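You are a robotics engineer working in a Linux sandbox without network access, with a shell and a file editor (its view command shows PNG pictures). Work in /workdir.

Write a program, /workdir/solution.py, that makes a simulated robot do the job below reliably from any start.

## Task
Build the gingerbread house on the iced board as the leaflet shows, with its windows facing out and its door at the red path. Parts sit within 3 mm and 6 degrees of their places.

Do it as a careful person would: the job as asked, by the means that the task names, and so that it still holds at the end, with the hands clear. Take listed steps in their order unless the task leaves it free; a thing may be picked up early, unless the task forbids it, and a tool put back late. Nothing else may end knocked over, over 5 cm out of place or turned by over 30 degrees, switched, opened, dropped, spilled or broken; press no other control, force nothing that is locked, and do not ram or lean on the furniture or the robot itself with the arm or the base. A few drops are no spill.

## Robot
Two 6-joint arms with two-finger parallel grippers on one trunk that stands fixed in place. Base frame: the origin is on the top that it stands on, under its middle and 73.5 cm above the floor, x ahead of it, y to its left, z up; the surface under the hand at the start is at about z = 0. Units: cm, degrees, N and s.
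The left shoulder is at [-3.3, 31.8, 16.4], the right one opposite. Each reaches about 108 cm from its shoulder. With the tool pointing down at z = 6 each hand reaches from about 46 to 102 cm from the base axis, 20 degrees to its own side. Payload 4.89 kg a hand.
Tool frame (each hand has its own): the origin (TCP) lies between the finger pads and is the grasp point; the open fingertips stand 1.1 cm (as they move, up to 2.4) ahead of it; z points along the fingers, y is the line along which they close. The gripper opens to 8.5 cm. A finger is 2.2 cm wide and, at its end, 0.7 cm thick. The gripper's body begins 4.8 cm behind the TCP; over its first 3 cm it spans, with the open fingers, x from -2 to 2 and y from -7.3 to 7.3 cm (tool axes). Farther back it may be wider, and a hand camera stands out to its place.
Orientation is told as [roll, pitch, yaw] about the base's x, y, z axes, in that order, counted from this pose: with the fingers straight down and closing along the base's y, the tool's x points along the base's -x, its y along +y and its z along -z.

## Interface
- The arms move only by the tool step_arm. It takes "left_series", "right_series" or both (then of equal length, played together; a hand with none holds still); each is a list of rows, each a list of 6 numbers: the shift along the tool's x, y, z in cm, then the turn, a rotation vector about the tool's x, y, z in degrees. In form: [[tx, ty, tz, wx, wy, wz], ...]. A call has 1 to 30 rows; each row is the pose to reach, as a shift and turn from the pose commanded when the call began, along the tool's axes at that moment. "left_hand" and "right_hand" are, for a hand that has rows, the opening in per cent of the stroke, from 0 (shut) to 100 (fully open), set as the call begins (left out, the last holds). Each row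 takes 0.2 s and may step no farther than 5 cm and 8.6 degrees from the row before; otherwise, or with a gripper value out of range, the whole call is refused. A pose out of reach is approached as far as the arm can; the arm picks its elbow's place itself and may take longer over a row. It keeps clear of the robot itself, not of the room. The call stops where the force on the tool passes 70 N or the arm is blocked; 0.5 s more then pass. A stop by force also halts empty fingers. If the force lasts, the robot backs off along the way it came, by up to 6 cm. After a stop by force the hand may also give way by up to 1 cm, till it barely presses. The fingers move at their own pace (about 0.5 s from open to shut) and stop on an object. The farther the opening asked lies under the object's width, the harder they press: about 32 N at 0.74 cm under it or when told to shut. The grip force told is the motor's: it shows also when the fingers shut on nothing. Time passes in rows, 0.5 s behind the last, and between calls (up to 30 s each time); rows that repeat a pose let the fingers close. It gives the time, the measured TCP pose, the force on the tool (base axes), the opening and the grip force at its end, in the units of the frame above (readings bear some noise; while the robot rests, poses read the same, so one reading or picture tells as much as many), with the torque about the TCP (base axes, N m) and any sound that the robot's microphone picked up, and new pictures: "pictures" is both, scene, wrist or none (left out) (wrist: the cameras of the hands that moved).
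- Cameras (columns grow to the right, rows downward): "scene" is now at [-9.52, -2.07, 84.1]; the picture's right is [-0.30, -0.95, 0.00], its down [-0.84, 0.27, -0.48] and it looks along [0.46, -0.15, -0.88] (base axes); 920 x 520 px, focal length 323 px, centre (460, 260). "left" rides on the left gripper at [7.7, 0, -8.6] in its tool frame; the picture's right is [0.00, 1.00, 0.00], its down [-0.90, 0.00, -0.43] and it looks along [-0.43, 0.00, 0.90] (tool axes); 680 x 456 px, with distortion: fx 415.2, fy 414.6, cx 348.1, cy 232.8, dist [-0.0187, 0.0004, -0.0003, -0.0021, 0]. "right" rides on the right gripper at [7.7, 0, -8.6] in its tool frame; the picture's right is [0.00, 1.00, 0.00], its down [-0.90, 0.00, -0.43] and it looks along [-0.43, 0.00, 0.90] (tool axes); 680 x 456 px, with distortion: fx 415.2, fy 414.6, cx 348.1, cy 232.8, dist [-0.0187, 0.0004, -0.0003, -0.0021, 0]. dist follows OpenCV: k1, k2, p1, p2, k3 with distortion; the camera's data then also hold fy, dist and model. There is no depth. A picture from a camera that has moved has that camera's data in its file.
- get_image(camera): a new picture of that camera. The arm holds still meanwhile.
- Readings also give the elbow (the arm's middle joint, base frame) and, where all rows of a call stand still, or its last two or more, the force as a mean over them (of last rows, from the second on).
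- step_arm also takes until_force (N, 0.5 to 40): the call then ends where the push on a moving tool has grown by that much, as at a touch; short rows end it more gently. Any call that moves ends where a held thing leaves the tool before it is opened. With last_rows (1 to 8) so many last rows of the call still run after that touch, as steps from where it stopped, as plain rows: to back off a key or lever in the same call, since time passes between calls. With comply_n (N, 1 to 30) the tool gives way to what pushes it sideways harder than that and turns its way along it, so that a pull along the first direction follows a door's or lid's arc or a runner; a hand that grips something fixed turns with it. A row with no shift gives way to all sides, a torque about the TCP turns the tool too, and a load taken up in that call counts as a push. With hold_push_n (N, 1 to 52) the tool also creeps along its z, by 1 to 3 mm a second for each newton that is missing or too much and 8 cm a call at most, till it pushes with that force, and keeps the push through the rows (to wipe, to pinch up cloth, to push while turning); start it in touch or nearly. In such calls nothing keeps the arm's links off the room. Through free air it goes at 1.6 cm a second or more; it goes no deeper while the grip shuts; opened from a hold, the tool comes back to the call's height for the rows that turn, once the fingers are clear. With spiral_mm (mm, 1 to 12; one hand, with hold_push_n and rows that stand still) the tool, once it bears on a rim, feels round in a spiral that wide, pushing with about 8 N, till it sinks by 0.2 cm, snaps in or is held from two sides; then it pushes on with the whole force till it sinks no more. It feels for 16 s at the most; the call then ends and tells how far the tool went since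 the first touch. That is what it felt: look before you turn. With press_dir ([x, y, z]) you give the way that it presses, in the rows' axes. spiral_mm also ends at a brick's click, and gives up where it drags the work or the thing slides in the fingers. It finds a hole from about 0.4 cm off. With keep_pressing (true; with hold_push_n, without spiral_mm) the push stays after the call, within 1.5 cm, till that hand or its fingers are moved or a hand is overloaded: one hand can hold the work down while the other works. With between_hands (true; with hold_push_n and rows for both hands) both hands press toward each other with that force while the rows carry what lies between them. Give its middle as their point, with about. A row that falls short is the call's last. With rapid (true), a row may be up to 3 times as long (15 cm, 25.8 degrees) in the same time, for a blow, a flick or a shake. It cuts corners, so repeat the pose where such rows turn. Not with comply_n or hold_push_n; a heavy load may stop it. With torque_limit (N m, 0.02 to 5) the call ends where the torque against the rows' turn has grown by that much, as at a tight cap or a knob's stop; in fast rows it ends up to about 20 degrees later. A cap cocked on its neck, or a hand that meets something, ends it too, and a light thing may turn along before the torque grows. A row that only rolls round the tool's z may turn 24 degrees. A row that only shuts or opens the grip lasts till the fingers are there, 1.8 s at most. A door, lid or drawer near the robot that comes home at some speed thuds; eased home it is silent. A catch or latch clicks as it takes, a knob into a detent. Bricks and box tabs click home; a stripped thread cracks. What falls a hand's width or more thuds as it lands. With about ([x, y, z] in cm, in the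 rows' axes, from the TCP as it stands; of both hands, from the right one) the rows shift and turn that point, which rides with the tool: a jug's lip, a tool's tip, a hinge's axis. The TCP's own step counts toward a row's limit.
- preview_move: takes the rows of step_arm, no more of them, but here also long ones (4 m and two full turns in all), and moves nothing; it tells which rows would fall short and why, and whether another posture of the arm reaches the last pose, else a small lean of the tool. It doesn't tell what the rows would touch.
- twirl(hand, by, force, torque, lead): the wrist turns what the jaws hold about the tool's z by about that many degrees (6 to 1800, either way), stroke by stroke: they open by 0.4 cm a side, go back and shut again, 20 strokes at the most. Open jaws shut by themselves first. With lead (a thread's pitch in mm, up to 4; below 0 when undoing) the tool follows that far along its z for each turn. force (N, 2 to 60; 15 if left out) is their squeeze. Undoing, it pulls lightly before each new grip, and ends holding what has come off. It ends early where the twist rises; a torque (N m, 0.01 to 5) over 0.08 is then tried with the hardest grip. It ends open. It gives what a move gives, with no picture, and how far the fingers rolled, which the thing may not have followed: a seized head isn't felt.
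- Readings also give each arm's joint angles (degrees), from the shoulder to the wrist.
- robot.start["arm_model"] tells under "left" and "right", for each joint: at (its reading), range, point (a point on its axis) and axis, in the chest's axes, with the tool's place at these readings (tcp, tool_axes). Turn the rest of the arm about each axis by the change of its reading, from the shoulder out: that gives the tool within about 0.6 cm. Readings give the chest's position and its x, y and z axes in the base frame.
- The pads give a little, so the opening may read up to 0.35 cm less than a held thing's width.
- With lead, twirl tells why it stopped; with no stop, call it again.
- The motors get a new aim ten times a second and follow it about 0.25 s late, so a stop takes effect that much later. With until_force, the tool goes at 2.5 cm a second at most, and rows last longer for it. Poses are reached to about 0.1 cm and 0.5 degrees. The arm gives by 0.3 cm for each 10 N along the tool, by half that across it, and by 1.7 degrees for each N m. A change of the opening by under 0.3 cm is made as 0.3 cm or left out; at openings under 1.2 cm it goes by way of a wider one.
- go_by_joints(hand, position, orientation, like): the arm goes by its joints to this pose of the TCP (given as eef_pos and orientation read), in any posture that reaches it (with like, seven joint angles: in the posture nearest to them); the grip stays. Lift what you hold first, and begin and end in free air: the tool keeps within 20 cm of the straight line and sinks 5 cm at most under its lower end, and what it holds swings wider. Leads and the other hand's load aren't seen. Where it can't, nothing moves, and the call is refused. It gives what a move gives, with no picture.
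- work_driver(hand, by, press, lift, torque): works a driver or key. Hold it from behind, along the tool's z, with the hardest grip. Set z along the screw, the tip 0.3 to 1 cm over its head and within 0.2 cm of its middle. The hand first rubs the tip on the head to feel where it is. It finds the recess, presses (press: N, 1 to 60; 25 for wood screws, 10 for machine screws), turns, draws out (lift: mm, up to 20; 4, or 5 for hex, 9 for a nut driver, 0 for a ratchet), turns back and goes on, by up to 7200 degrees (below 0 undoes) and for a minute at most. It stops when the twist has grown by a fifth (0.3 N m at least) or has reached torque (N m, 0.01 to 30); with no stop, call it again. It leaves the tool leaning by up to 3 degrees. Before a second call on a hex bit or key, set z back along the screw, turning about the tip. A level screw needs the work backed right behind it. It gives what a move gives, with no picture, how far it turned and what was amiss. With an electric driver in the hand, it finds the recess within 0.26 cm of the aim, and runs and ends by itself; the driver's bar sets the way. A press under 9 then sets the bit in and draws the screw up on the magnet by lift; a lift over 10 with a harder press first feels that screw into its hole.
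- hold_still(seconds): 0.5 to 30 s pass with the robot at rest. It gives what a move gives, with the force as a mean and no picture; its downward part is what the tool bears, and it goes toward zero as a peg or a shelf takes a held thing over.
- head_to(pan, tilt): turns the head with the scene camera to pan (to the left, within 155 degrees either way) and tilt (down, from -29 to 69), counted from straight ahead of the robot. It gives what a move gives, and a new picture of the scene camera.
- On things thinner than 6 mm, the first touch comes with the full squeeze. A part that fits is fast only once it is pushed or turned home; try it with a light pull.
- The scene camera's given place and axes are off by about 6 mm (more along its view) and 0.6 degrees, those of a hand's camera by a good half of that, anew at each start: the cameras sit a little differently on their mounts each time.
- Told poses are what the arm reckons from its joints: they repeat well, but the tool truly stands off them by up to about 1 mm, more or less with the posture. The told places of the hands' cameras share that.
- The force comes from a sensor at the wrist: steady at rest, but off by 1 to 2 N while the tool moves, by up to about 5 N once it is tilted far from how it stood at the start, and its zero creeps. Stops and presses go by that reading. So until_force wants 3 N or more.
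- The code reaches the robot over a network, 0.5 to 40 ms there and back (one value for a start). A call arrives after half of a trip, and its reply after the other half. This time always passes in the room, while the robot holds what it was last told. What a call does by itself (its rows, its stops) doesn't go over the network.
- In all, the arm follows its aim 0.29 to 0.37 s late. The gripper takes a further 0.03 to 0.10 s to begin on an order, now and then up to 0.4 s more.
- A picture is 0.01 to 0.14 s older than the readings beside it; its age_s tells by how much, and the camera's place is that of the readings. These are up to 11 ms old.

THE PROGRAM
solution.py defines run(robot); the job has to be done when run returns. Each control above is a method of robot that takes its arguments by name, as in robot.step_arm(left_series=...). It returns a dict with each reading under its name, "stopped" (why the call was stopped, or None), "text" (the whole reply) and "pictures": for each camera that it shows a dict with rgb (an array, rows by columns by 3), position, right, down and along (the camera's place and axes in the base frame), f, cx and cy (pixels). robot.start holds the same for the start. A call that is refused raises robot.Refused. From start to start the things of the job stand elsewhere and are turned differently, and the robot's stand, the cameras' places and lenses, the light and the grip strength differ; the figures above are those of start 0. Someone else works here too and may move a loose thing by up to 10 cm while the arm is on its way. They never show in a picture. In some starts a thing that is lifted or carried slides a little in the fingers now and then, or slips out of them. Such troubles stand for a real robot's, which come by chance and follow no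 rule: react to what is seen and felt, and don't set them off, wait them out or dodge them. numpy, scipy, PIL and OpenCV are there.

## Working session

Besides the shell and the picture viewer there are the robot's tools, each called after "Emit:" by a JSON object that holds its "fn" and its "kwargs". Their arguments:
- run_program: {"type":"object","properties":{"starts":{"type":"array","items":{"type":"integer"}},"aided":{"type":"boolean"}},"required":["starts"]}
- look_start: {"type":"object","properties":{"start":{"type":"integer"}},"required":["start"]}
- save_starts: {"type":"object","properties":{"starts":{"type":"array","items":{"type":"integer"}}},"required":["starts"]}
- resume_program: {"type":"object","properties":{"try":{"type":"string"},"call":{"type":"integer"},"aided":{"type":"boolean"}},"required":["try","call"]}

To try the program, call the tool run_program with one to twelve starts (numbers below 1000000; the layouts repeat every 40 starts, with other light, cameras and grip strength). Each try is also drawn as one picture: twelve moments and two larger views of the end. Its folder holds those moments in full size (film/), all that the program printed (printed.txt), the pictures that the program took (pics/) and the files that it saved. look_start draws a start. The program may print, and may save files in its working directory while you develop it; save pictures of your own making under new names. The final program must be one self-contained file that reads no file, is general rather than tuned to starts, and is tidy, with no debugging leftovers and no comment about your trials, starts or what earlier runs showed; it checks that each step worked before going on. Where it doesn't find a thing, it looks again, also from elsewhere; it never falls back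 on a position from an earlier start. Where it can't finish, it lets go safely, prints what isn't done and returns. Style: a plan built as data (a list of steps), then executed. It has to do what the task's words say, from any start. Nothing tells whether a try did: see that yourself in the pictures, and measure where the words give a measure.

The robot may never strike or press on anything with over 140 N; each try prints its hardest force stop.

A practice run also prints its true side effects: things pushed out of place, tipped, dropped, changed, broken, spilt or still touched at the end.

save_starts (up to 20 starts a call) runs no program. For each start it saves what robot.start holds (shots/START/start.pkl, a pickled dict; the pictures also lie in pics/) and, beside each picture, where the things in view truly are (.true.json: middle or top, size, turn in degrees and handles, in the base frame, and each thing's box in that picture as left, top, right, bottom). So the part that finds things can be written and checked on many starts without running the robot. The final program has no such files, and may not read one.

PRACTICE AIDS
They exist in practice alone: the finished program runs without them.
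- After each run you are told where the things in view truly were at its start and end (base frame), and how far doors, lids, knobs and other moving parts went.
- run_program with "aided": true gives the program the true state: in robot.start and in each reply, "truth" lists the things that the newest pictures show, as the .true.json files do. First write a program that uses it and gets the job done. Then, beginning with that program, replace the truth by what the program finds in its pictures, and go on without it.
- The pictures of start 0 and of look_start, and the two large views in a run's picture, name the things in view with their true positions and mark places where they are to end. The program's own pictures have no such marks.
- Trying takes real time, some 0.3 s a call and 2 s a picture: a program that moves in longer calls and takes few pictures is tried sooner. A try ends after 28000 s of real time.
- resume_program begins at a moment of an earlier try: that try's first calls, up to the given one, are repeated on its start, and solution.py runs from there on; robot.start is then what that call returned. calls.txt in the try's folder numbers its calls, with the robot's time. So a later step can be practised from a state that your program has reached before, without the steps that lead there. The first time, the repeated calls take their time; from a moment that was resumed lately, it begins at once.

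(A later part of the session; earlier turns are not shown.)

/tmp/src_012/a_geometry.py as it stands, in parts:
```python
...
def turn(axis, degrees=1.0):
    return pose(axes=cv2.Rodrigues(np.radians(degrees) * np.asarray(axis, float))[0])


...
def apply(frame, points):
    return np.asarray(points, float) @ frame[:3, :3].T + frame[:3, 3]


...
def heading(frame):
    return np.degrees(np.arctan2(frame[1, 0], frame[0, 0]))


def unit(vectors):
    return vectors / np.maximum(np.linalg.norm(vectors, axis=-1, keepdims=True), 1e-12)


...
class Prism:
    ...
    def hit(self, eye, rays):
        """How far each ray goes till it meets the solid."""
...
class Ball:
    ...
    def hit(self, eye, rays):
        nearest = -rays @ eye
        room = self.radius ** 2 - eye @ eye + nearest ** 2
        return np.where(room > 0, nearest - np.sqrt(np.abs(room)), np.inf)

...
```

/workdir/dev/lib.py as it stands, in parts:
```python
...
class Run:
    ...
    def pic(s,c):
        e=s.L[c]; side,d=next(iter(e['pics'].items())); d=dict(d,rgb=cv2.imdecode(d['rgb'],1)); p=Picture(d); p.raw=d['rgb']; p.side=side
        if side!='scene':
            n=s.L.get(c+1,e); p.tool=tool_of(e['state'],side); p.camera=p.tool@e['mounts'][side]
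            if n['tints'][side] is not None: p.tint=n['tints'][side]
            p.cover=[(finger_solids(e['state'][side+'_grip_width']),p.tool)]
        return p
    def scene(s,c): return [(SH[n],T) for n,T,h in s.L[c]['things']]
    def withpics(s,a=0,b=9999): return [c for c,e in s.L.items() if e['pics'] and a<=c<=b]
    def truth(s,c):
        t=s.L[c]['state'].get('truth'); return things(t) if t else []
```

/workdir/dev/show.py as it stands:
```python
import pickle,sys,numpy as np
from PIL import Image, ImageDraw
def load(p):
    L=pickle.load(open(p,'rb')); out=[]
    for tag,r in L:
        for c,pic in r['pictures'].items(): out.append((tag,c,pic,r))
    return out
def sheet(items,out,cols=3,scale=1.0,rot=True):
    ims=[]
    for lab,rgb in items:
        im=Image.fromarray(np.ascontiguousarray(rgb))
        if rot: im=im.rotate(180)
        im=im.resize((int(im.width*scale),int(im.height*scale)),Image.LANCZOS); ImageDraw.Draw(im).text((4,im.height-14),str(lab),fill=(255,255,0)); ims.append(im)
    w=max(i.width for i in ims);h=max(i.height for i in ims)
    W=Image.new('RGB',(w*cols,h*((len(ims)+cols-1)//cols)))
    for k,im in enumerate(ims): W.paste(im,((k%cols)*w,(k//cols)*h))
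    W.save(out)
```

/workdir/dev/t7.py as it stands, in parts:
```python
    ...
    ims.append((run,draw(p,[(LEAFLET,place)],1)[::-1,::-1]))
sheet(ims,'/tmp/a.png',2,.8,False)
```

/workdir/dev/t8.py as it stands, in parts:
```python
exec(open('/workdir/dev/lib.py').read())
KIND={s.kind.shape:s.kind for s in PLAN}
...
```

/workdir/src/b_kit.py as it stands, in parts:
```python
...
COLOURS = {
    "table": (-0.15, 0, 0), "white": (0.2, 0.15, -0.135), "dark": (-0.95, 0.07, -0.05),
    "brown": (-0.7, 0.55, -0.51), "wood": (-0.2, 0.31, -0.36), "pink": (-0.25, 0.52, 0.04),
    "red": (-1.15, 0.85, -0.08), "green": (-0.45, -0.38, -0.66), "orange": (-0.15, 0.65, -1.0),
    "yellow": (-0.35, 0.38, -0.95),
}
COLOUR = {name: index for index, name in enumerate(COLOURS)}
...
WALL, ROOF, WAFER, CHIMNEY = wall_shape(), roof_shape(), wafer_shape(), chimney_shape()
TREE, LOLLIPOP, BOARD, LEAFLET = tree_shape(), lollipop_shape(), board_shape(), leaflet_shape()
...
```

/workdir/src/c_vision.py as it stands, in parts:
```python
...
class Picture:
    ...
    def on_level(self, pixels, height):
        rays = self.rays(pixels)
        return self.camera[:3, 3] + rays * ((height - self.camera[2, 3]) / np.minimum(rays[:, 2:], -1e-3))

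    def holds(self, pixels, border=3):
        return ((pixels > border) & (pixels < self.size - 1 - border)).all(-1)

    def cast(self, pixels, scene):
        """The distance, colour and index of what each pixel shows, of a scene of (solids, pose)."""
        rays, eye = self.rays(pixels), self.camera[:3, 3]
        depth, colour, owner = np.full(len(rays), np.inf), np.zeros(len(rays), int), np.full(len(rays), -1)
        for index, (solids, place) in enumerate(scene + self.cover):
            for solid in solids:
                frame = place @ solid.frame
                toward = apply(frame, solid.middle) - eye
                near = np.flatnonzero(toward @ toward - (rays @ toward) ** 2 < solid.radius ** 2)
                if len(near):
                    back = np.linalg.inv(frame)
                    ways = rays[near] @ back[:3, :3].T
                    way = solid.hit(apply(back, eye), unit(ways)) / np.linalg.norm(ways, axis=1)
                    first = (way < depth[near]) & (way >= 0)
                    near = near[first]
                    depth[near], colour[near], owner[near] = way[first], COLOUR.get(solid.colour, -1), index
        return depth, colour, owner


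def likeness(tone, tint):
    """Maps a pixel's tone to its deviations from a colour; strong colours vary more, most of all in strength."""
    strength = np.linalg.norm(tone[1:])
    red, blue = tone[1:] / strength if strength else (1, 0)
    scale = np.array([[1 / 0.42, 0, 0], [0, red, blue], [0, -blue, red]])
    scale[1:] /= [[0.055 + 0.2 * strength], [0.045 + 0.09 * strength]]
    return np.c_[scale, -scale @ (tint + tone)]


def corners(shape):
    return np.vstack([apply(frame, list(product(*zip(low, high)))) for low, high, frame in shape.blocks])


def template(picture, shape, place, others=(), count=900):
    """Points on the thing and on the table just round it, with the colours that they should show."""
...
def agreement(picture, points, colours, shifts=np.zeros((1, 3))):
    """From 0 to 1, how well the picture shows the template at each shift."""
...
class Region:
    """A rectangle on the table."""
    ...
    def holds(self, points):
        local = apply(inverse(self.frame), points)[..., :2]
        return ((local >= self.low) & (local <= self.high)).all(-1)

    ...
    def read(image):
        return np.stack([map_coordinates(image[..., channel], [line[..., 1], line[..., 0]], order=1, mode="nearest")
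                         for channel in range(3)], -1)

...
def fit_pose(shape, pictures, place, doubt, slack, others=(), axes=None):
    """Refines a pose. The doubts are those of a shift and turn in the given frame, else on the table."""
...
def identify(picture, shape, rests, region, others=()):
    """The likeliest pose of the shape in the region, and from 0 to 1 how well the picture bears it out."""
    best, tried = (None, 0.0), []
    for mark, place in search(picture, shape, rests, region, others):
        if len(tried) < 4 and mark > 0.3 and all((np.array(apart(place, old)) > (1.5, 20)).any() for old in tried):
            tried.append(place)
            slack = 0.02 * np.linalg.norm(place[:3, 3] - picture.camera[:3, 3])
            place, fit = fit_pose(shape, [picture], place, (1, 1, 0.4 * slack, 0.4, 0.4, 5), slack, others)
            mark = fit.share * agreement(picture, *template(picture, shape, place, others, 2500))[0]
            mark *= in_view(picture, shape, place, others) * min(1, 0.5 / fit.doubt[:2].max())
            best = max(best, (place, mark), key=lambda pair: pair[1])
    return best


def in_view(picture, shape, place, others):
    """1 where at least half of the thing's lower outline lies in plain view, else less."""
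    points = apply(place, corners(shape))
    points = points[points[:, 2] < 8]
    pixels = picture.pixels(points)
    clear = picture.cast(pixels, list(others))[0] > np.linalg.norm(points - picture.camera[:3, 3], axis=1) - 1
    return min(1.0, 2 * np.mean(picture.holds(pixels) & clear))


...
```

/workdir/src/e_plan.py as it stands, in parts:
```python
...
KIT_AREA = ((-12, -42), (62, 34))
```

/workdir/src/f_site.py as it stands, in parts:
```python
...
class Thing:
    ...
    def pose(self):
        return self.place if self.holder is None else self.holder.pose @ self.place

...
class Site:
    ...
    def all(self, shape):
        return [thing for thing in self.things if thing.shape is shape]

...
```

```bash
cd /workdir && python - <<'E'
def sub(f,a,b,n=1):
    s=open(f).read(); assert s.count(a)>=1,(f,a); open(f,'w').write(s.replace(a,b,n))
def between(f,a,b,new):
    s=open(f).read(); i=s.index(a); j=s.index(b,i) if b else len(s); open(f,'w').write(s[:i]+new+s[j:])
V='src/c_vision.py'
between(V,'''        rays, eye = self.rays(pixels), self.camera[:3, 3]
''','def likeness','''        return cast_rays(self.camera[:3, 3], self.rays(pixels), scene + self.cover)


def cast_rays(eye, rays, scene):
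    depth, colour, owner = np.full(len(rays), np.inf), np.zeros(len(rays), int), np.full(len(rays), -1)
    for index, (solids, place) in enumerate(scene):
        for solid in solids:
            frame = place @ solid.frame
            toward = apply(frame, solid.middle) - eye
            near = np.flatnonzero(toward @ toward - (rays @ toward) ** 2 < solid.radius ** 2)
            if len(near):
                back = np.linalg.inv(frame)
                ways = rays[near] @ back[:3, :3].T
                way = solid.hit(apply(back, eye), unit(ways)) / np.linalg.norm(ways, axis=1)
                first = (way < depth[near]) & (way >= 0)
                near = near[first]
                depth[near], colour[near], owner[near] = way[first], COLOUR.get(solid.colour, -1), index
    return depth, colour, owner


''')
between(V,'''            slack = 0.02 * np.linalg.norm(place''','def in_view','''            best = max(best, judge(picture, shape, place, others), key=lambda pair: pair[1])
    return best


def judge(picture, shape, place, others):
    """Refines the pose of a thing on the table, and tells from 0 to 1 how well the picture bears it out."""
    slack = 0.02 * np.linalg.norm(place[:3, 3] - picture.camera[:3, 3])
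    place, fit = fit_pose(shape, [picture], place, (1, 1, 0.3 * slack, 0.4, 0.4, 5), slack, others)
    mark = fit.share * agreement(picture, *template(picture, shape, place, others, 2500))[0]
    return place, mark * in_view(picture, shape, place, others) * min(1, 0.5 / fit.doubt[:2].max())


''')
s=open(V).read()
s+='''

def surface(shape, count=240):
    """Points over the shape, their colours, and their outward directions, each as long as its area."""
    low, high = corners(shape).min(0), corners(shape).max(0)
    size, found = high - low, []
    cells = np.ceil(size / np.sqrt(2 * size @ np.roll(size, 1) / count))
    for axis, sign in product(range(3), (1, -1)):
        counts, outward = np.where(np.arange(3) == axis, 1, cells), sign * np.eye(3)[axis]
        eye = (low + high) / 2 + 500 * outward
        rays = unit(low + size * list(product(*((np.arange(n) + 0.5) / n for n in counts))) - eye)
        depth, colour, owner = cast_rays(eye, rays, [(shape.solids, np.eye(4))])
        area = np.prod(size / counts) / size[axis]
        found += [(eye + ray * way, tone, area * outward)
                  for ray, way, tone in zip(rays[owner == 0], depth[owner == 0], colour[owner == 0])]
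    return map(np.array, zip(*found))


class Surprise:
    """What a picture shows, on a coarse grid, that the known things and the bare table do not explain."""
    STEP = 3

    def __init__(self, picture, scene, region):
        grid = np.stack(np.meshgrid(*(np.arange(1, size - 1, self.STEP) for size in picture.size)), -1)
        self.picture, self.pixels, self.shape = picture, grid.reshape(-1, 2), grid.shape[:2]
        self.depth, colour, owner = picture.cast(self.pixels, scene)
        printed = np.isin(owner, [index for index, (solids, _) in enumerate(scene) if solids is LEAFLET.solids])
        unknown = (colour < 0) | printed | (owner < 0) & ~region.holds(picture.on_level(self.pixels, 0))
        expected = (colour[:, None] == np.arange(len(COLOURS))) | unknown[:, None]
        expected = cv2.dilate(expected.reshape(*self.shape, -1).astype(np.uint8), np.ones((3, 3)))
        chances = picture.chances()[grid[..., 1], grid[..., 0]].astype(np.float32)
        explained = np.minimum((chances * expected).sum(2, keepdims=True), 1)
        self.gain = np.log((chances + 0.15) / (explained + 0.15)).reshape(len(self.pixels), -1) * ~unknown[:, None]

    def patches(self, colour):
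        """The pixels of unexplained patches of this colour."""
        mask = (self.gain[:, colour] > 0.7).reshape(self.shape).astype(np.uint8)
        return self.pixels[cv2.morphologyEx(mask, cv2.MORPH_OPEN, np.ones((2, 2))).ravel() > 0]

    def worth(self, points, colours, facing):
        """For each set of surface points, how much of the picture they explain, less what they contradict."""
        sight = self.picture.camera[:3, 3] - points
        distance = np.linalg.norm(sight, axis=2)
        cells = (self.picture.pixels(points) // self.STEP).clip(-1, 1e4).astype(int)
        inside = ((cells >= 0) & (cells < self.shape[::-1])).all(2)
        index = np.where(inside, cells[..., 1] * self.shape[1] + cells[..., 0], 0)
        area = np.maximum((facing * sight).sum(2), 0) / distance
        return (area * inside * (distance < self.depth[index] + 0.3) * self.gain[index, colours]).sum(1)


def seek(pictures, shape, scene, region):
    """The likeliest pose of a part that may lie in any way, and from 0 to 1 how well the pictures bear it out."""
    points, colours, facing = surface(shape)
    middle, chance = points.mean(0), np.random.default_rng(0)
    views = [Surprise(picture, scene, region) for picture in pictures]
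    sizes = np.bincount(colours, np.linalg.norm(facing, axis=1))
    patches = [(view.picture, view.patches(sizes.argmax())) for view in views]
    places = [picture.on_level(chance.choice(pixels, 700), chance.exponential(3, (700, 1)))
              for picture, pixels in patches if len(pixels) > 8]
    if not places:
        return None, 0.0

    def worth(places, turned):
        axes = turned.as_matrix().transpose(0, 2, 1)
        spots = (points - middle) @ axes + places[:, None]
        sunk = np.maximum(-spots[..., 2], 0).max(1)
        return sum(view.worth(spots, colours, facing @ axes) for view in views) - sizes.sum() * sunk

    places = np.vstack(places)
    turned = Rotation.from_quat(chance.normal(size=(len(places), 4)))
    for keep, stride in zip(np.geomspace(120, 6, 24).astype(int), np.geomspace(1, 0.06, 24)):
        best = np.argsort(-worth(places, turned))[:keep]
        places, turned = places[best], turned[best]
        parents, steps = np.repeat(np.arange(keep), 10), chance.normal(size=(keep, 10, 6)) * stride
        steps[:, 0], steps = 0, steps.reshape(-1, 6)
        places = places[parents] + steps[:, :3] * np.sqrt(sizes.sum()) / 9
        turned = Rotation.from_rotvec(25 * steps[:, 3:], degrees=True) * turned[parents]
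        best = worth(places, turned).reshape(keep, 10).argmax(1) + 10 * np.arange(keep)
        places, turned = places[best], turned[best]
    found, best = [], worth(places, turned).argmax()
    for flip in [np.eye(4)] + [turn(axis, 180) for axis in (X, Y, Z)]:
        place = pose(places[best], turned[best].as_matrix()) @ flip @ pose(-middle)
        place, fit = fit_pose(shape, pictures, place, (0.5, 0.5, 0.5, 6, 6, 6), 0.9, scene,
                              pose(places[best]))
        marks = [agreement(picture, *template(picture, shape, place, scene, 2500))[0] for picture in pictures]
        found.append((place, fit.share * np.mean(sorted(marks)[-2:])))
    return max(found, key=lambda pair: pair[1])
'''
open(V,'w').write(s)
sub(V,'''        return self.camera[:3, 3] + rays * ((height''','''        return self.camera[:3, 3] + rays * ((height''')
sub(V,'''        steps[:, 0], steps = 0, steps.reshape(-1, 6)
''','''        steps = (steps * (np.arange(10) > 0)[:, None]).reshape(-1, 6)
''')
E
cat > dev/t9.py <<'E'
exec(open('/workdir/dev/lib.py').read())
R=Run('013_start15'); C=[c for c in R.withpics(118,135)][:9]; sc=[(s.solids,T) for s,T in R.scene(C[0])]
print(C,[t for t in R.truth(C[0]) if 'roof' in t['name']])
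reg=Region(R.L[C[0]]['bench'],*KIT_AREA); P=[R.pic(c) for c in C]
ims=[]
for c,p in zip(C,P):
    s=Surprise(p,sc,reg); im=p.raw.copy(); px=s.patches(COLOUR['brown'])
    for u in px: im[u[1]-1:u[1]+2,u[0]-1:u[0]+2]=(0,255,255)
    ims.append((str(c),im[::-1,::-1]))
sheet(ims,'/tmp/a.png',3,.7,False)
for k in ((0,1,2),(0,3,4),(1,4,5)):
    t=time.process_time(); T,m=seek([P[i] for i in k],ROOF,sc,reg); print(k,m,apply(T,(0,0,1.1)),heading(T),np.degrees(np.arccos(T[2,2])),time.process_time()-t)
E
python dev/t9.py
```

```text
[118, 119, 120, 121, 122, 124, 126, 128, 130] [{'name': 'gingerbread roof', 'centre': [17.4, -31.1, 1.1], 'size': [6.8, 11.6, 2.2], 'yaw': -146.0, 'tilt': 0, 'foot_top_z': [0.0, 2.2]}, {'name': 'gingerbread roof', 'centre': [41.1, -7.1, 5.3], 'size': [6.8, 11.6, 2.2], 'yaw': 91.0, 'tilt': 48, 'foot_top_z': [2.0, 8.6]}]
(0, 1, 2) 0.3054177087173159 [41.293 -9.336  1.98 ] -85.9271174940556 155.86904729354004 2.3811044050000003
(0, 3, 4) 0.17333975498407578 [41.925 -9.126  3.254] -86.62271266450267 9.621302326300997 2.7206902150000003
(1, 4, 5) 0.24950039796541135 [41.683 -8.439  3.792] 99.12636922388023 25.513781263818945 2.4990413289999998
```

View /tmp/a.png

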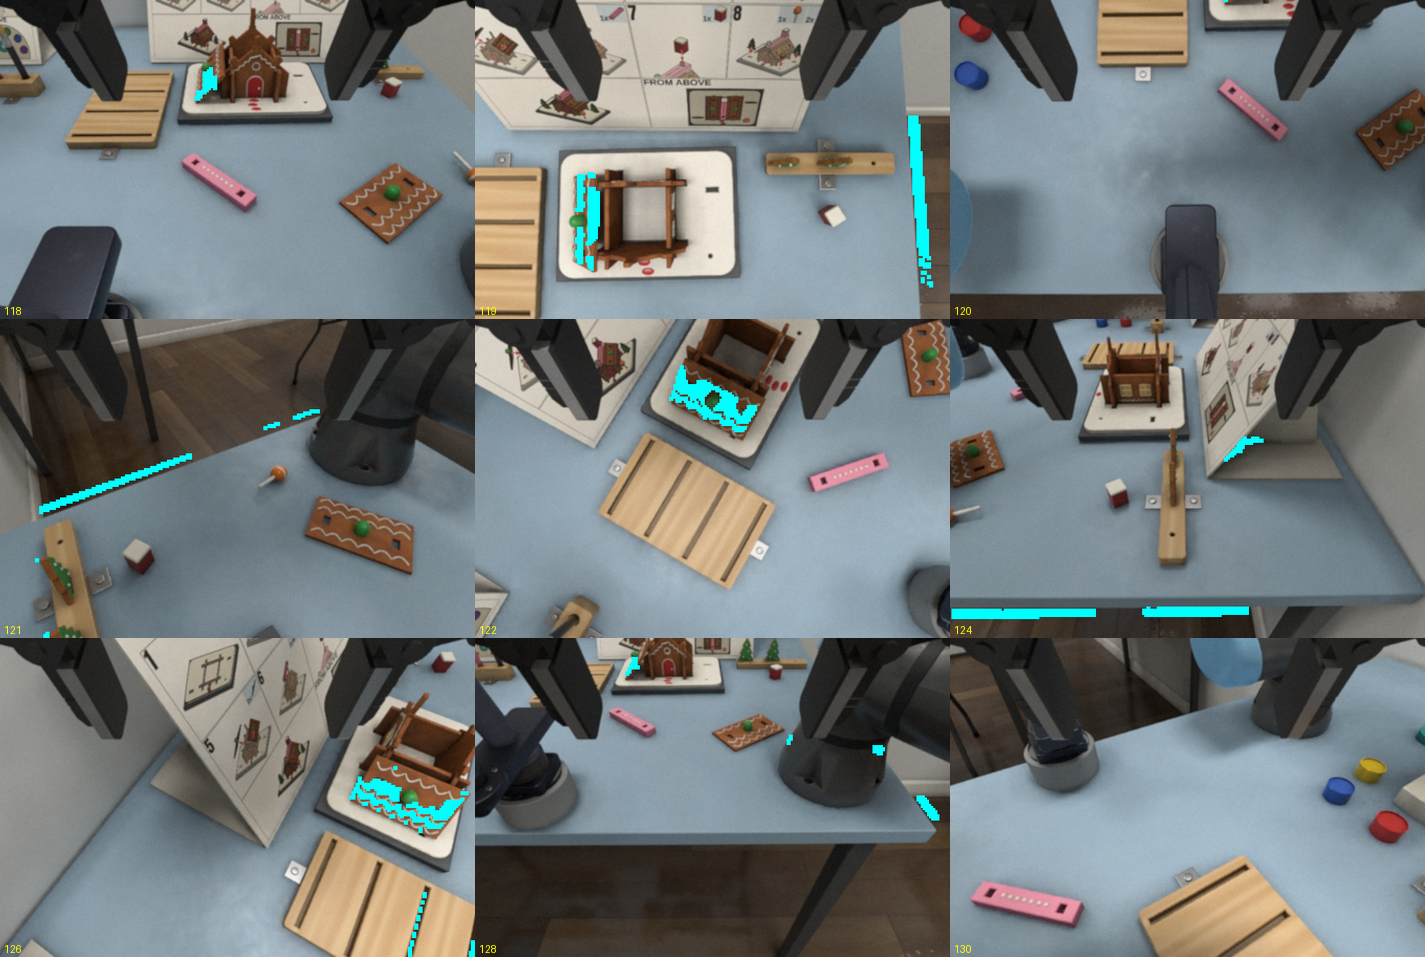

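```bash
cd /workdir && wc -l src/*.py dev/*.py && cat src/a_geometry.py src/b_kit.py
```

```text
   136 src/a_geometry.py
   187 src/b_kit.py
   415 src/c_vision.py
   278 src/d_motion.py
   101 src/e_plan.py
   117 src/f_site.py
   164 src/g_scout.py
   312 src/h_builder.py
    71 dev/cal0.py
    22 dev/e1.py
    78 dev/e2.py
    39 dev/e3.py
    52 dev/e4.py
    65 dev/e5.py
    33 dev/e6.py
    22 dev/geo.py
    74 dev/k0.py
    52 dev/lib.py
    10 dev/meas1.py
    39 dev/mini.py
    13 dev/mont.py
    47 dev/plan.py
    26 dev/prev.py
     9 dev/see.py
    17 dev/show.py
    15 dev/t1.py
    19 dev/t2.py
     6 dev/t3.py
    21 dev/t4.py
    10 dev/t5.py
     8 dev/t6.py
    10 dev/t7.py
    34 dev/t8.py
    12 dev/t9.py
    80 dev/tail.py
  2594 total
"""Builds the gingerbread house on the iced board. Units: cm, degrees, N, s."""
from copy import copy
from dataclasses import dataclass, replace
from itertools import chain, product

import cv2
import numpy as np
from scipy.ndimage import map_coordinates, uniform_filter1d
from scipy.spatial.transform import Rotation

# ------------------------------------------------------------------ geometry

X, Y, Z = np.eye(3)
DOWN = np.diag([-1.0, 1.0, -1.0])   # the tool's axes at orientation [0, 0, 0]


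class Setback(Exception):
    """Something did not work out; the step may be tried again."""


def pose(place=(0, 0, 0), axes=np.eye(3)):
    frame = np.eye(4)
    frame[:3, :3], frame[:3, 3] = axes, place
    return frame


def shift(x=0.0, y=0.0, z=0.0):
    return pose((x, y, z))


def turn(axis, degrees=1.0):
    return pose(axes=cv2.Rodrigues(np.radians(degrees) * np.asarray(axis, float))[0])


def inverse(frame):
    return pose(-frame[:3, :3].T @ frame[:3, 3], frame[:3, :3].T)


def apply(frame, points):
    return np.asarray(points, float) @ frame[:3, :3].T + frame[:3, 3]


def from_row(row):
    """The pose that a shift and a rotation vector stand for."""
    return shift(*row[:3]) @ turn(row[3:6])


def to_row(frame):
    return np.r_[frame[:3, 3], Rotation.from_matrix(frame[:3, :3]).as_rotvec(degrees=True)]


def apart(first, second):
    """The distance and the angle between two poses."""
    row = to_row(inverse(first) @ second)
    return np.linalg.norm(row[:3]), np.linalg.norm(row[3:])


def heading(frame):
    return np.degrees(np.arctan2(frame[1, 0], frame[0, 0]))


def unit(vectors):
    return vectors / np.maximum(np.linalg.norm(vectors, axis=-1, keepdims=True), 1e-12)


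def rectangle(half_x, half_y, x=0.0, y=0.0):
    return np.array([[-1, -1], [1, -1], [1, 1], [-1, 1]]) * [half_x, half_y] + [x, y]


def ellipse(half_x, half_y, x=0.0, y=0.0, corners=16):
    angles = np.arange(corners) * 2 * np.pi / corners
    scale = 2 / (1 + np.cos(np.pi / corners))
    return np.c_[np.cos(angles), np.sin(angles)] * [half_x, half_y] * scale + [x, y]


def rounded(half_x, half_y, radius, steps=6):
    angles = np.radians([90 * (quarter + i / steps) for quarter in range(4) for i in range(steps + 1)])
    middles = np.repeat([[1, 1], [-1, 1], [-1, -1], [1, -1]], steps + 1, axis=0)
    return middles * [half_x - radius, half_y - radius] + radius * np.c_[np.cos(angles), np.sin(angles)]


def mirrored(half):
    """An outline from its half at x >= 0."""
    return np.array(list(half) + [(-x, y) for x, y in reversed(half) if x > 0])


class Prism:
    """An outline, with any holes, drawn out along the z axis of a frame."""

    def __init__(self, colour, loops, low, high, frame=np.eye(4), sharp=True):
        self.colour, self.low, self.high, self.frame, self.sharp = colour, low, high, frame, sharp
        self.first = np.vstack(loops)
        self.side = np.vstack([np.roll(loop, -1, axis=0) - loop for loop in loops])
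        least, most = np.r_[self.first.min(0), low], np.r_[self.first.max(0), high]
        self.middle, self.radius = (least + most) / 2, np.linalg.norm(most - least) / 2

    def hit(self, eye, rays):
        """How far each ray goes till it meets the solid."""
        caps = (np.array([[self.low], [self.high]]) - eye[2]) / (rays[:, 2] + 1e-12)
        near, far = np.maximum(caps.min(0), 0), caps.max(0)
        across = np.c_[rays[:, 1] + 1e-9, -rays[:, 0]]
        offset, slant = self.first - eye[:2], across @ -self.side.T + 1e-15
        share = across @ offset.T / slant
        reach = (offset[:, 0] * self.side[:, 1] - offset[:, 1] * self.side[:, 0]) / slant
        crossing = (share >= 0) & (share < 1) & (reach > near[:, None])
        way = np.where(crossing.sum(1) % 2, near, np.where(crossing, reach, np.inf).min(1))
        return np.where(way <= far, way, np.inf)

    def edges(self, eye, spacing):
        """Points on the solid's edges, and the edges' directions there."""
        flat = np.c_[self.side, np.zeros(len(self.side))]
        foot, head = (np.c_[self.first, np.full(len(flat), z)] for z in (self.low, self.high))
        starts, spans = np.vstack([foot, head, foot]), np.vstack([flat, flat, head - foot])
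        counts = np.ceil(np.linalg.norm(spans, axis=1) / spacing).astype(int)
        shares = np.concatenate([(np.arange(count) + 0.5) / count for count in counts])
        spans = np.repeat(spans, counts, axis=0)
        return np.repeat(starts, counts, axis=0) + shares[:, None] * spans, unit(spans)


class Ball:
    def __init__(self, colour, radius, place=(0, 0, 0), sharp=True):
        self.colour, self.radius, self.sharp = colour, radius, sharp
        self.frame, self.middle = pose(place), np.zeros(3)

    def hit(self, eye, rays):
        nearest = -rays @ eye
        room = self.radius ** 2 - eye @ eye + nearest ** 2
        return np.where(room > 0, nearest - np.sqrt(np.abs(room)), np.inf)

    def edges(self, eye, spacing):
        """Points on the ball's rim as the eye sees it, and the rim's directions there."""
        toward, lean = unit(eye), self.radius / np.linalg.norm(eye)
        side = unit(np.cross(toward, [0.3, 0.5, 0.8]))
        angles = np.arange(0, 2 * np.pi, spacing / self.radius)[:, None]
        outward = np.cos(angles) * side + np.sin(angles) * np.cross(toward, side)
        return self.radius * (outward * np.sqrt(1 - lean ** 2) + toward * lean), np.cross(toward, outward)


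# ------------------------------------------------------------------- the kit

# Each colour's brightness, redness and blueness: logarithms, counted from the table's.
COLOURS = {
    "table": (-0.15, 0, 0), "white": (0.2, 0.15, -0.135), "dark": (-0.95, 0.07, -0.05),
    "brown": (-0.7, 0.55, -0.51), "wood": (-0.2, 0.31, -0.36), "pink": (-0.25, 0.52, 0.04),
    "red": (-1.15, 0.85, -0.08), "green": (-0.45, -0.38, -0.66), "orange": (-0.15, 0.65, -1.0),
    "yellow": (-0.35, 0.38, -0.95),
}
COLOUR = {name: index for index, name in enumerate(COLOURS)}

UPRIGHT = turn(X, 90)               # stands an outline on its foot, its face toward -y
SLOPE = 40.0                        # of the roof
APEX = 5.0 + 5.4 * np.tan(np.radians(SLOPE))
FLOOR = 1.4                         # height of the grooves' floor
TAB = 4.08                          # from a gable's apex to the middle of its tabs
KNOB = -0.31                        # from a roof's middle to its holes and knob, toward the eave
STICK = 4.3                         # from the lollipop's middle to its tip


@dataclass(eq=False)
class Shape:
    """What a thing looks like, and the room that it takes."""
    solids: list
    key: str                        # the colours to seek it by
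    spot: tuple                     # the middle of those colours
    area: tuple                     # the least and most of them that a view from above shows
    blocks: list                    # (low corner, high corner, frame) of boxes that hold it
    period: float = 360             # it looks the same after this turn about z


def block(half_x, half_y, low, high, x=0.0, y=0.0, frame=np.eye(4)):
    return np.array([x - half_x, y - half_y, low]), np.array([x + half_x, y + half_y, high]), frame


def plate(colour, loops, half=0.3, sharp=True):
    return Prism(colour, loops, -half, half, UPRIGHT, sharp)


def icing(colour, outline, height=0.04):
    """A picture on the face of an upright plate."""
    return Prism(colour, [outline], 0.3, 0.3 + height, UPRIGHT, sharp=False)


def window(half, x, z):
    return [icing("white", rectangle(half, half, x, z), 0.06),
            icing("yellow", rectangle(half - 0.17, half - 0.17, x, z), 0.07)]


def ribbon(points, half):
    points = np.asarray(points, float)
    along = unit(np.gradient(points, axis=0))
    return np.vstack([points + along[:, ::-1] * [half, -half], (points - along[:, ::-1] * [half, -half])[::-1]])


def slope_frame(side):
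    """On a gable's slope at its tab: x down the slope, z out of it."""
    return turn(Z, 90 - 90 * side) @ shift(z=APEX) @ turn(Y, SLOPE) @ shift(x=TAB)


def wall_shape():
    outline = mirrored([(5.8, 0), (5.8, 6), (4.5, 6), (4.35, 5.7), (4.35, 2.77), (3.65, 2.77),
                        (3.65, 5.7), (3.5, 6)])
    solids = [plate("brown", [outline]), icing("white", rectangle(3.25, 0.15, 0, 1.3), 0.1),
              *window(0.97, -1.7, 3.25), *window(0.97, 1.7, 3.25)]
    return Shape(solids, "brown", (0, 0, 3), (5, 150), [block(5.8, 0.3, 0, 6)])


def gable_shape(height, front):
    tab = apply(slope_frame(1), [(0.6, 0, 0), (0.6, 0, 0.75), (0.37, 0, 1), (-0.37, 0, 1),
                                 (-0.6, 0, 0.75), (-0.6, 0, 0)])[:, ::2]
    outline = mirrored([(3.1, 0), (3.25, 0.35), (3.25, 2.8), (3.95, 2.8), (3.95, 0.35), (4.1, 0), (5.4, 0),
                        (5.4, 5), *map(tuple, tab), (0.3, APEX - 0.25), (0.3, height - 0.2), (0.15, height)])
    trim = icing("white", ribbon([(-4.1, 5), (0, 8.5), (4.1, 5)], 0.2), 0.1)
    blocks = [block(5.4, 0.3, 0, 5), block(0.3, 0.3, 5, height)]
    for side in (1, -1):
        blocks += [block(3.5, 0.3, -4, 0, -0.55, frame=slope_frame(side)),
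                   block(0.6, 0.3, 0, 1, frame=slope_frame(side))]
    return Shape([plate("brown", [outline]), trim, *front], "brown", (0, 0, 4), (5, 200), blocks)


def roof_shape():
    holes = [rectangle(0.68, 0.41, KNOB, y) for y in (-4, 4)]
    along = np.linspace(-5.45, 5.45, 25)
    wave = 0.7 * np.abs(np.sin(along * np.pi / 1.817))
    solids = [Prism("brown", [rectangle(3.4, 5.78), *holes], 0, 0.6),
              Prism("green", [ellipse(0.78, 0.78, KNOB, corners=10)], 0.6, 1.6, sharp=False),
              Ball("green", 0.74, (KNOB, 0, 1.5), sharp=False)]
    solids += [Prism("white", [ribbon(np.c_[x + wave, along], 0.09)], 0.6, 0.74, sharp=False)
               for x in (-2.66, 0.94, 2.34)]
    blocks = [block(3.4, 5.8, 0, 0.6), block(0.8, 0.8, 0.6, 2.2, KNOB)]
    return Shape(solids, "green", (KNOB, 0, 1.5), (0.8, 9), blocks)


def wafer_shape():
    solids = [Prism("pink", [rectangle(1.1, 5.6), rectangle(0.4, 0.4, 0, 4), rectangle(0.4, 0.4, 0, -4)], 0, 1.5)]
    solids += [Ball("white", 0.22, (0, 0.8 * i, 1.5), sharp=False) for i in range(-3, 4)]
    return Shape(solids, "pink", (0, 0, 1), (6, 70), [block(1.1, 5.6, 0, 1.5)], 180)


def chimney_shape():
    solids = [Prism("red", [rectangle(1, 1)], 0, 2.6), Prism("white", [rounded(1.03, 1.03, 0.2, 2)], 2.6, 2.95)]
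    return Shape(solids, "red pink", (0, 0, 1.2), (0.4, 16), [block(1, 1, 0, 3)], 90)


def tree_shape():
    crown = [(2.1, 1.35), (1.05, 3.15), (1.65, 3.15), (0.62, 4.8), (1.2, 4.8), (0, 6.6)]
    needles = mirrored([(0.92 * x, 3.4 + 0.95 * (z - 3.4)) for x, z in crown])
    solids = [plate("brown", [mirrored([(0.8, 0), (0.8, 1.35), *crown])]), plate("green", [needles], 0.33, False)]
    blocks = [block(2.1, 0.3, 1.35, 3.5), block(1.3, 0.3, 0, 6.6)]
    return Shape(solids, "green", (0, 0, 3.3), (1, 25), blocks, 180)


def lollipop_shape():
    solids = [Ball("orange", 1.1), Prism("white", [ellipse(1.1, 1.1)], -0.17, 0.17, sharp=False),
              Prism("white", [ellipse(0.22, 0.22, corners=10)], -STICK, -1)]
    return Shape(solids, "orange", (0, 0, 0), (0.8, 12), [block(0.9, 0.9, -1, 1), block(0.25, 0.25, -STICK, -1)])


def board_shape():
    half = 0.37
    quarter = [(3.6 - half, 4 + half), (3.6 - half, 5.845), (3.6 + half, 5.845), (3.6 + half, 4 + half),
               (5.5, 4 + half), (5.5, 4 - half), (3.6 + half, 4 - half)]
    grooves = mirrored(quarter + [(x, -y) for x, y in reversed(quarter)])
    holes = [grooves, rectangle(3.6 - half, 4 - half), rectangle(0.855, half, -9, -4.5),
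             rectangle(0.855, half, 9, 3), ellipse(0.26, 0.26, 8.5, -5.8, 8)]
    solids = [Prism("dark", [rectangle(12.5, 9)], 0, FLOOR, sharp=False),
              Prism("white", [rounded(11.8, 8.3, 2), *holes], FLOOR, 2.08)]
    solids += [Prism("red", [ellipse(0.81, 0.455, x, y)], 2.08, 2.14)
               for x, y in ((0, -5.2), (-0.3, -6.4), (0.2, -7.6))]
    return Shape(solids, "white", (0, 0, 2), (100, np.inf), [block(12.5, 9, 0, 2.1)])


def leaflet_shape():
    lean = shift(y=-9.65) @ turn(X, -27)
    solids = [Prism("white", [rectangle(21, 0.15, 0, 0.15)], 0, 29.7, lean)]
    blocks = [block(21, 0.3, 0, 29.7, y=0.3, frame=lean), block(21, 9.65, 0, 0.4),
              block(21, 5, 0, 18, y=4.65), block(21, 7, 0, 9, y=2.65)]
    return Shape(solids, "white", tuple(apply(lean, (0, 0, 4))), (150, np.inf), blocks)


def rack_shape(outline, holes, key, spot, area):
    solids = [Prism("wood", [outline, *holes], 0.4, 1.6), Prism("wood", [outline], 0, 0.4)]
    return Shape(solids, key, spot, area, [block(*outline.max(0), 0, 1.6)])


def loaded(holder, contents):
    """The shape of a rack or the board with parts, given as (shape, pose), on it."""
    whole = replace(holder, solids=list(holder.solids), blocks=list(holder.blocks))
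    for shape, place in contents:
        whole.blocks += [(low, high, place @ frame) for low, high, frame in shape.blocks]
        for solid in shape.solids:
            whole.solids.append(copy(solid))
            whole.solids[-1].frame = place @ solid.frame
    return whole


WALL, ROOF, WAFER, CHIMNEY = wall_shape(), roof_shape(), wafer_shape(), chimney_shape()
TREE, LOLLIPOP, BOARD, LEAFLET = tree_shape(), lollipop_shape(), board_shape(), leaflet_shape()
ARCH = mirrored([(1, 0), (1, 0.68), (0.85, 0.85), (0.5, 0.97), (0, 1)])
DOOR_GABLE = gable_shape(11.0, [icing("white", ARCH * [1.42, 3.9] + [0, 0.85], 0.06),
                                icing("red", ARCH * [1.22, 3.72] + [0, 0.85], 0.07),
                                icing("white", ellipse(0.6, 0.6, 0, 6.3, 8), 0.06)])
WINDOW_GABLE = gable_shape(12.3, window(1.5, 0, 4.15))
PLATE_RACK = rack_shape(rounded(6.6, 10.5, 0.5, 2), [rectangle(6, 0.4, 0, y) for y in (-9, -3, 3, 9)],
                        "brown wood", (0, 0, 2), (15, np.inf))
TREE_RACK = rack_shape(rounded(8.9, 1.5, 0.5, 2), [rectangle(0.9, 0.37, x) for x in (0, -6.8)],
                       "green", (0, 0, 3.7), (1, 25))


def finger_solids(width):
    """The fingers as the hand's camera sees them, drawn a little large."""
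    tip, pad = fingertip(width) + 0.25, width / 2
    outline = np.array([(pad - 0.05, tip), (pad + 1, tip), (pad + 1.7, tip - 0.6), (pad + 1.7, tip - 4),
                        (pad + 3.8, tip - 4.2), (8, -8), (pad - 0.05, -8)])
    knuckle = np.array([(pad + 0.1, tip - 4), (pad + 3.8, tip - 4.2), (8, -8), (0, -8), (0, -5),
                        (min(pad, 1.5), -5)])
    sideways = pose(axes=np.c_[Y, Z, X])
    return [Prism(None, [loop * [side, 1]], -half, half, sideways)
            for side in (1, -1) for loop, half in ((outline, 1.3), (knuckle, 2.0))]


def fingertip(width):
    """How far the fingertips stand ahead of the TCP at this opening."""
    return np.interp(width, [0, 2.1, 4.2, 6.4, 8.5], [2.45, 2.45, 2.25, 1.85, 1.15])
```

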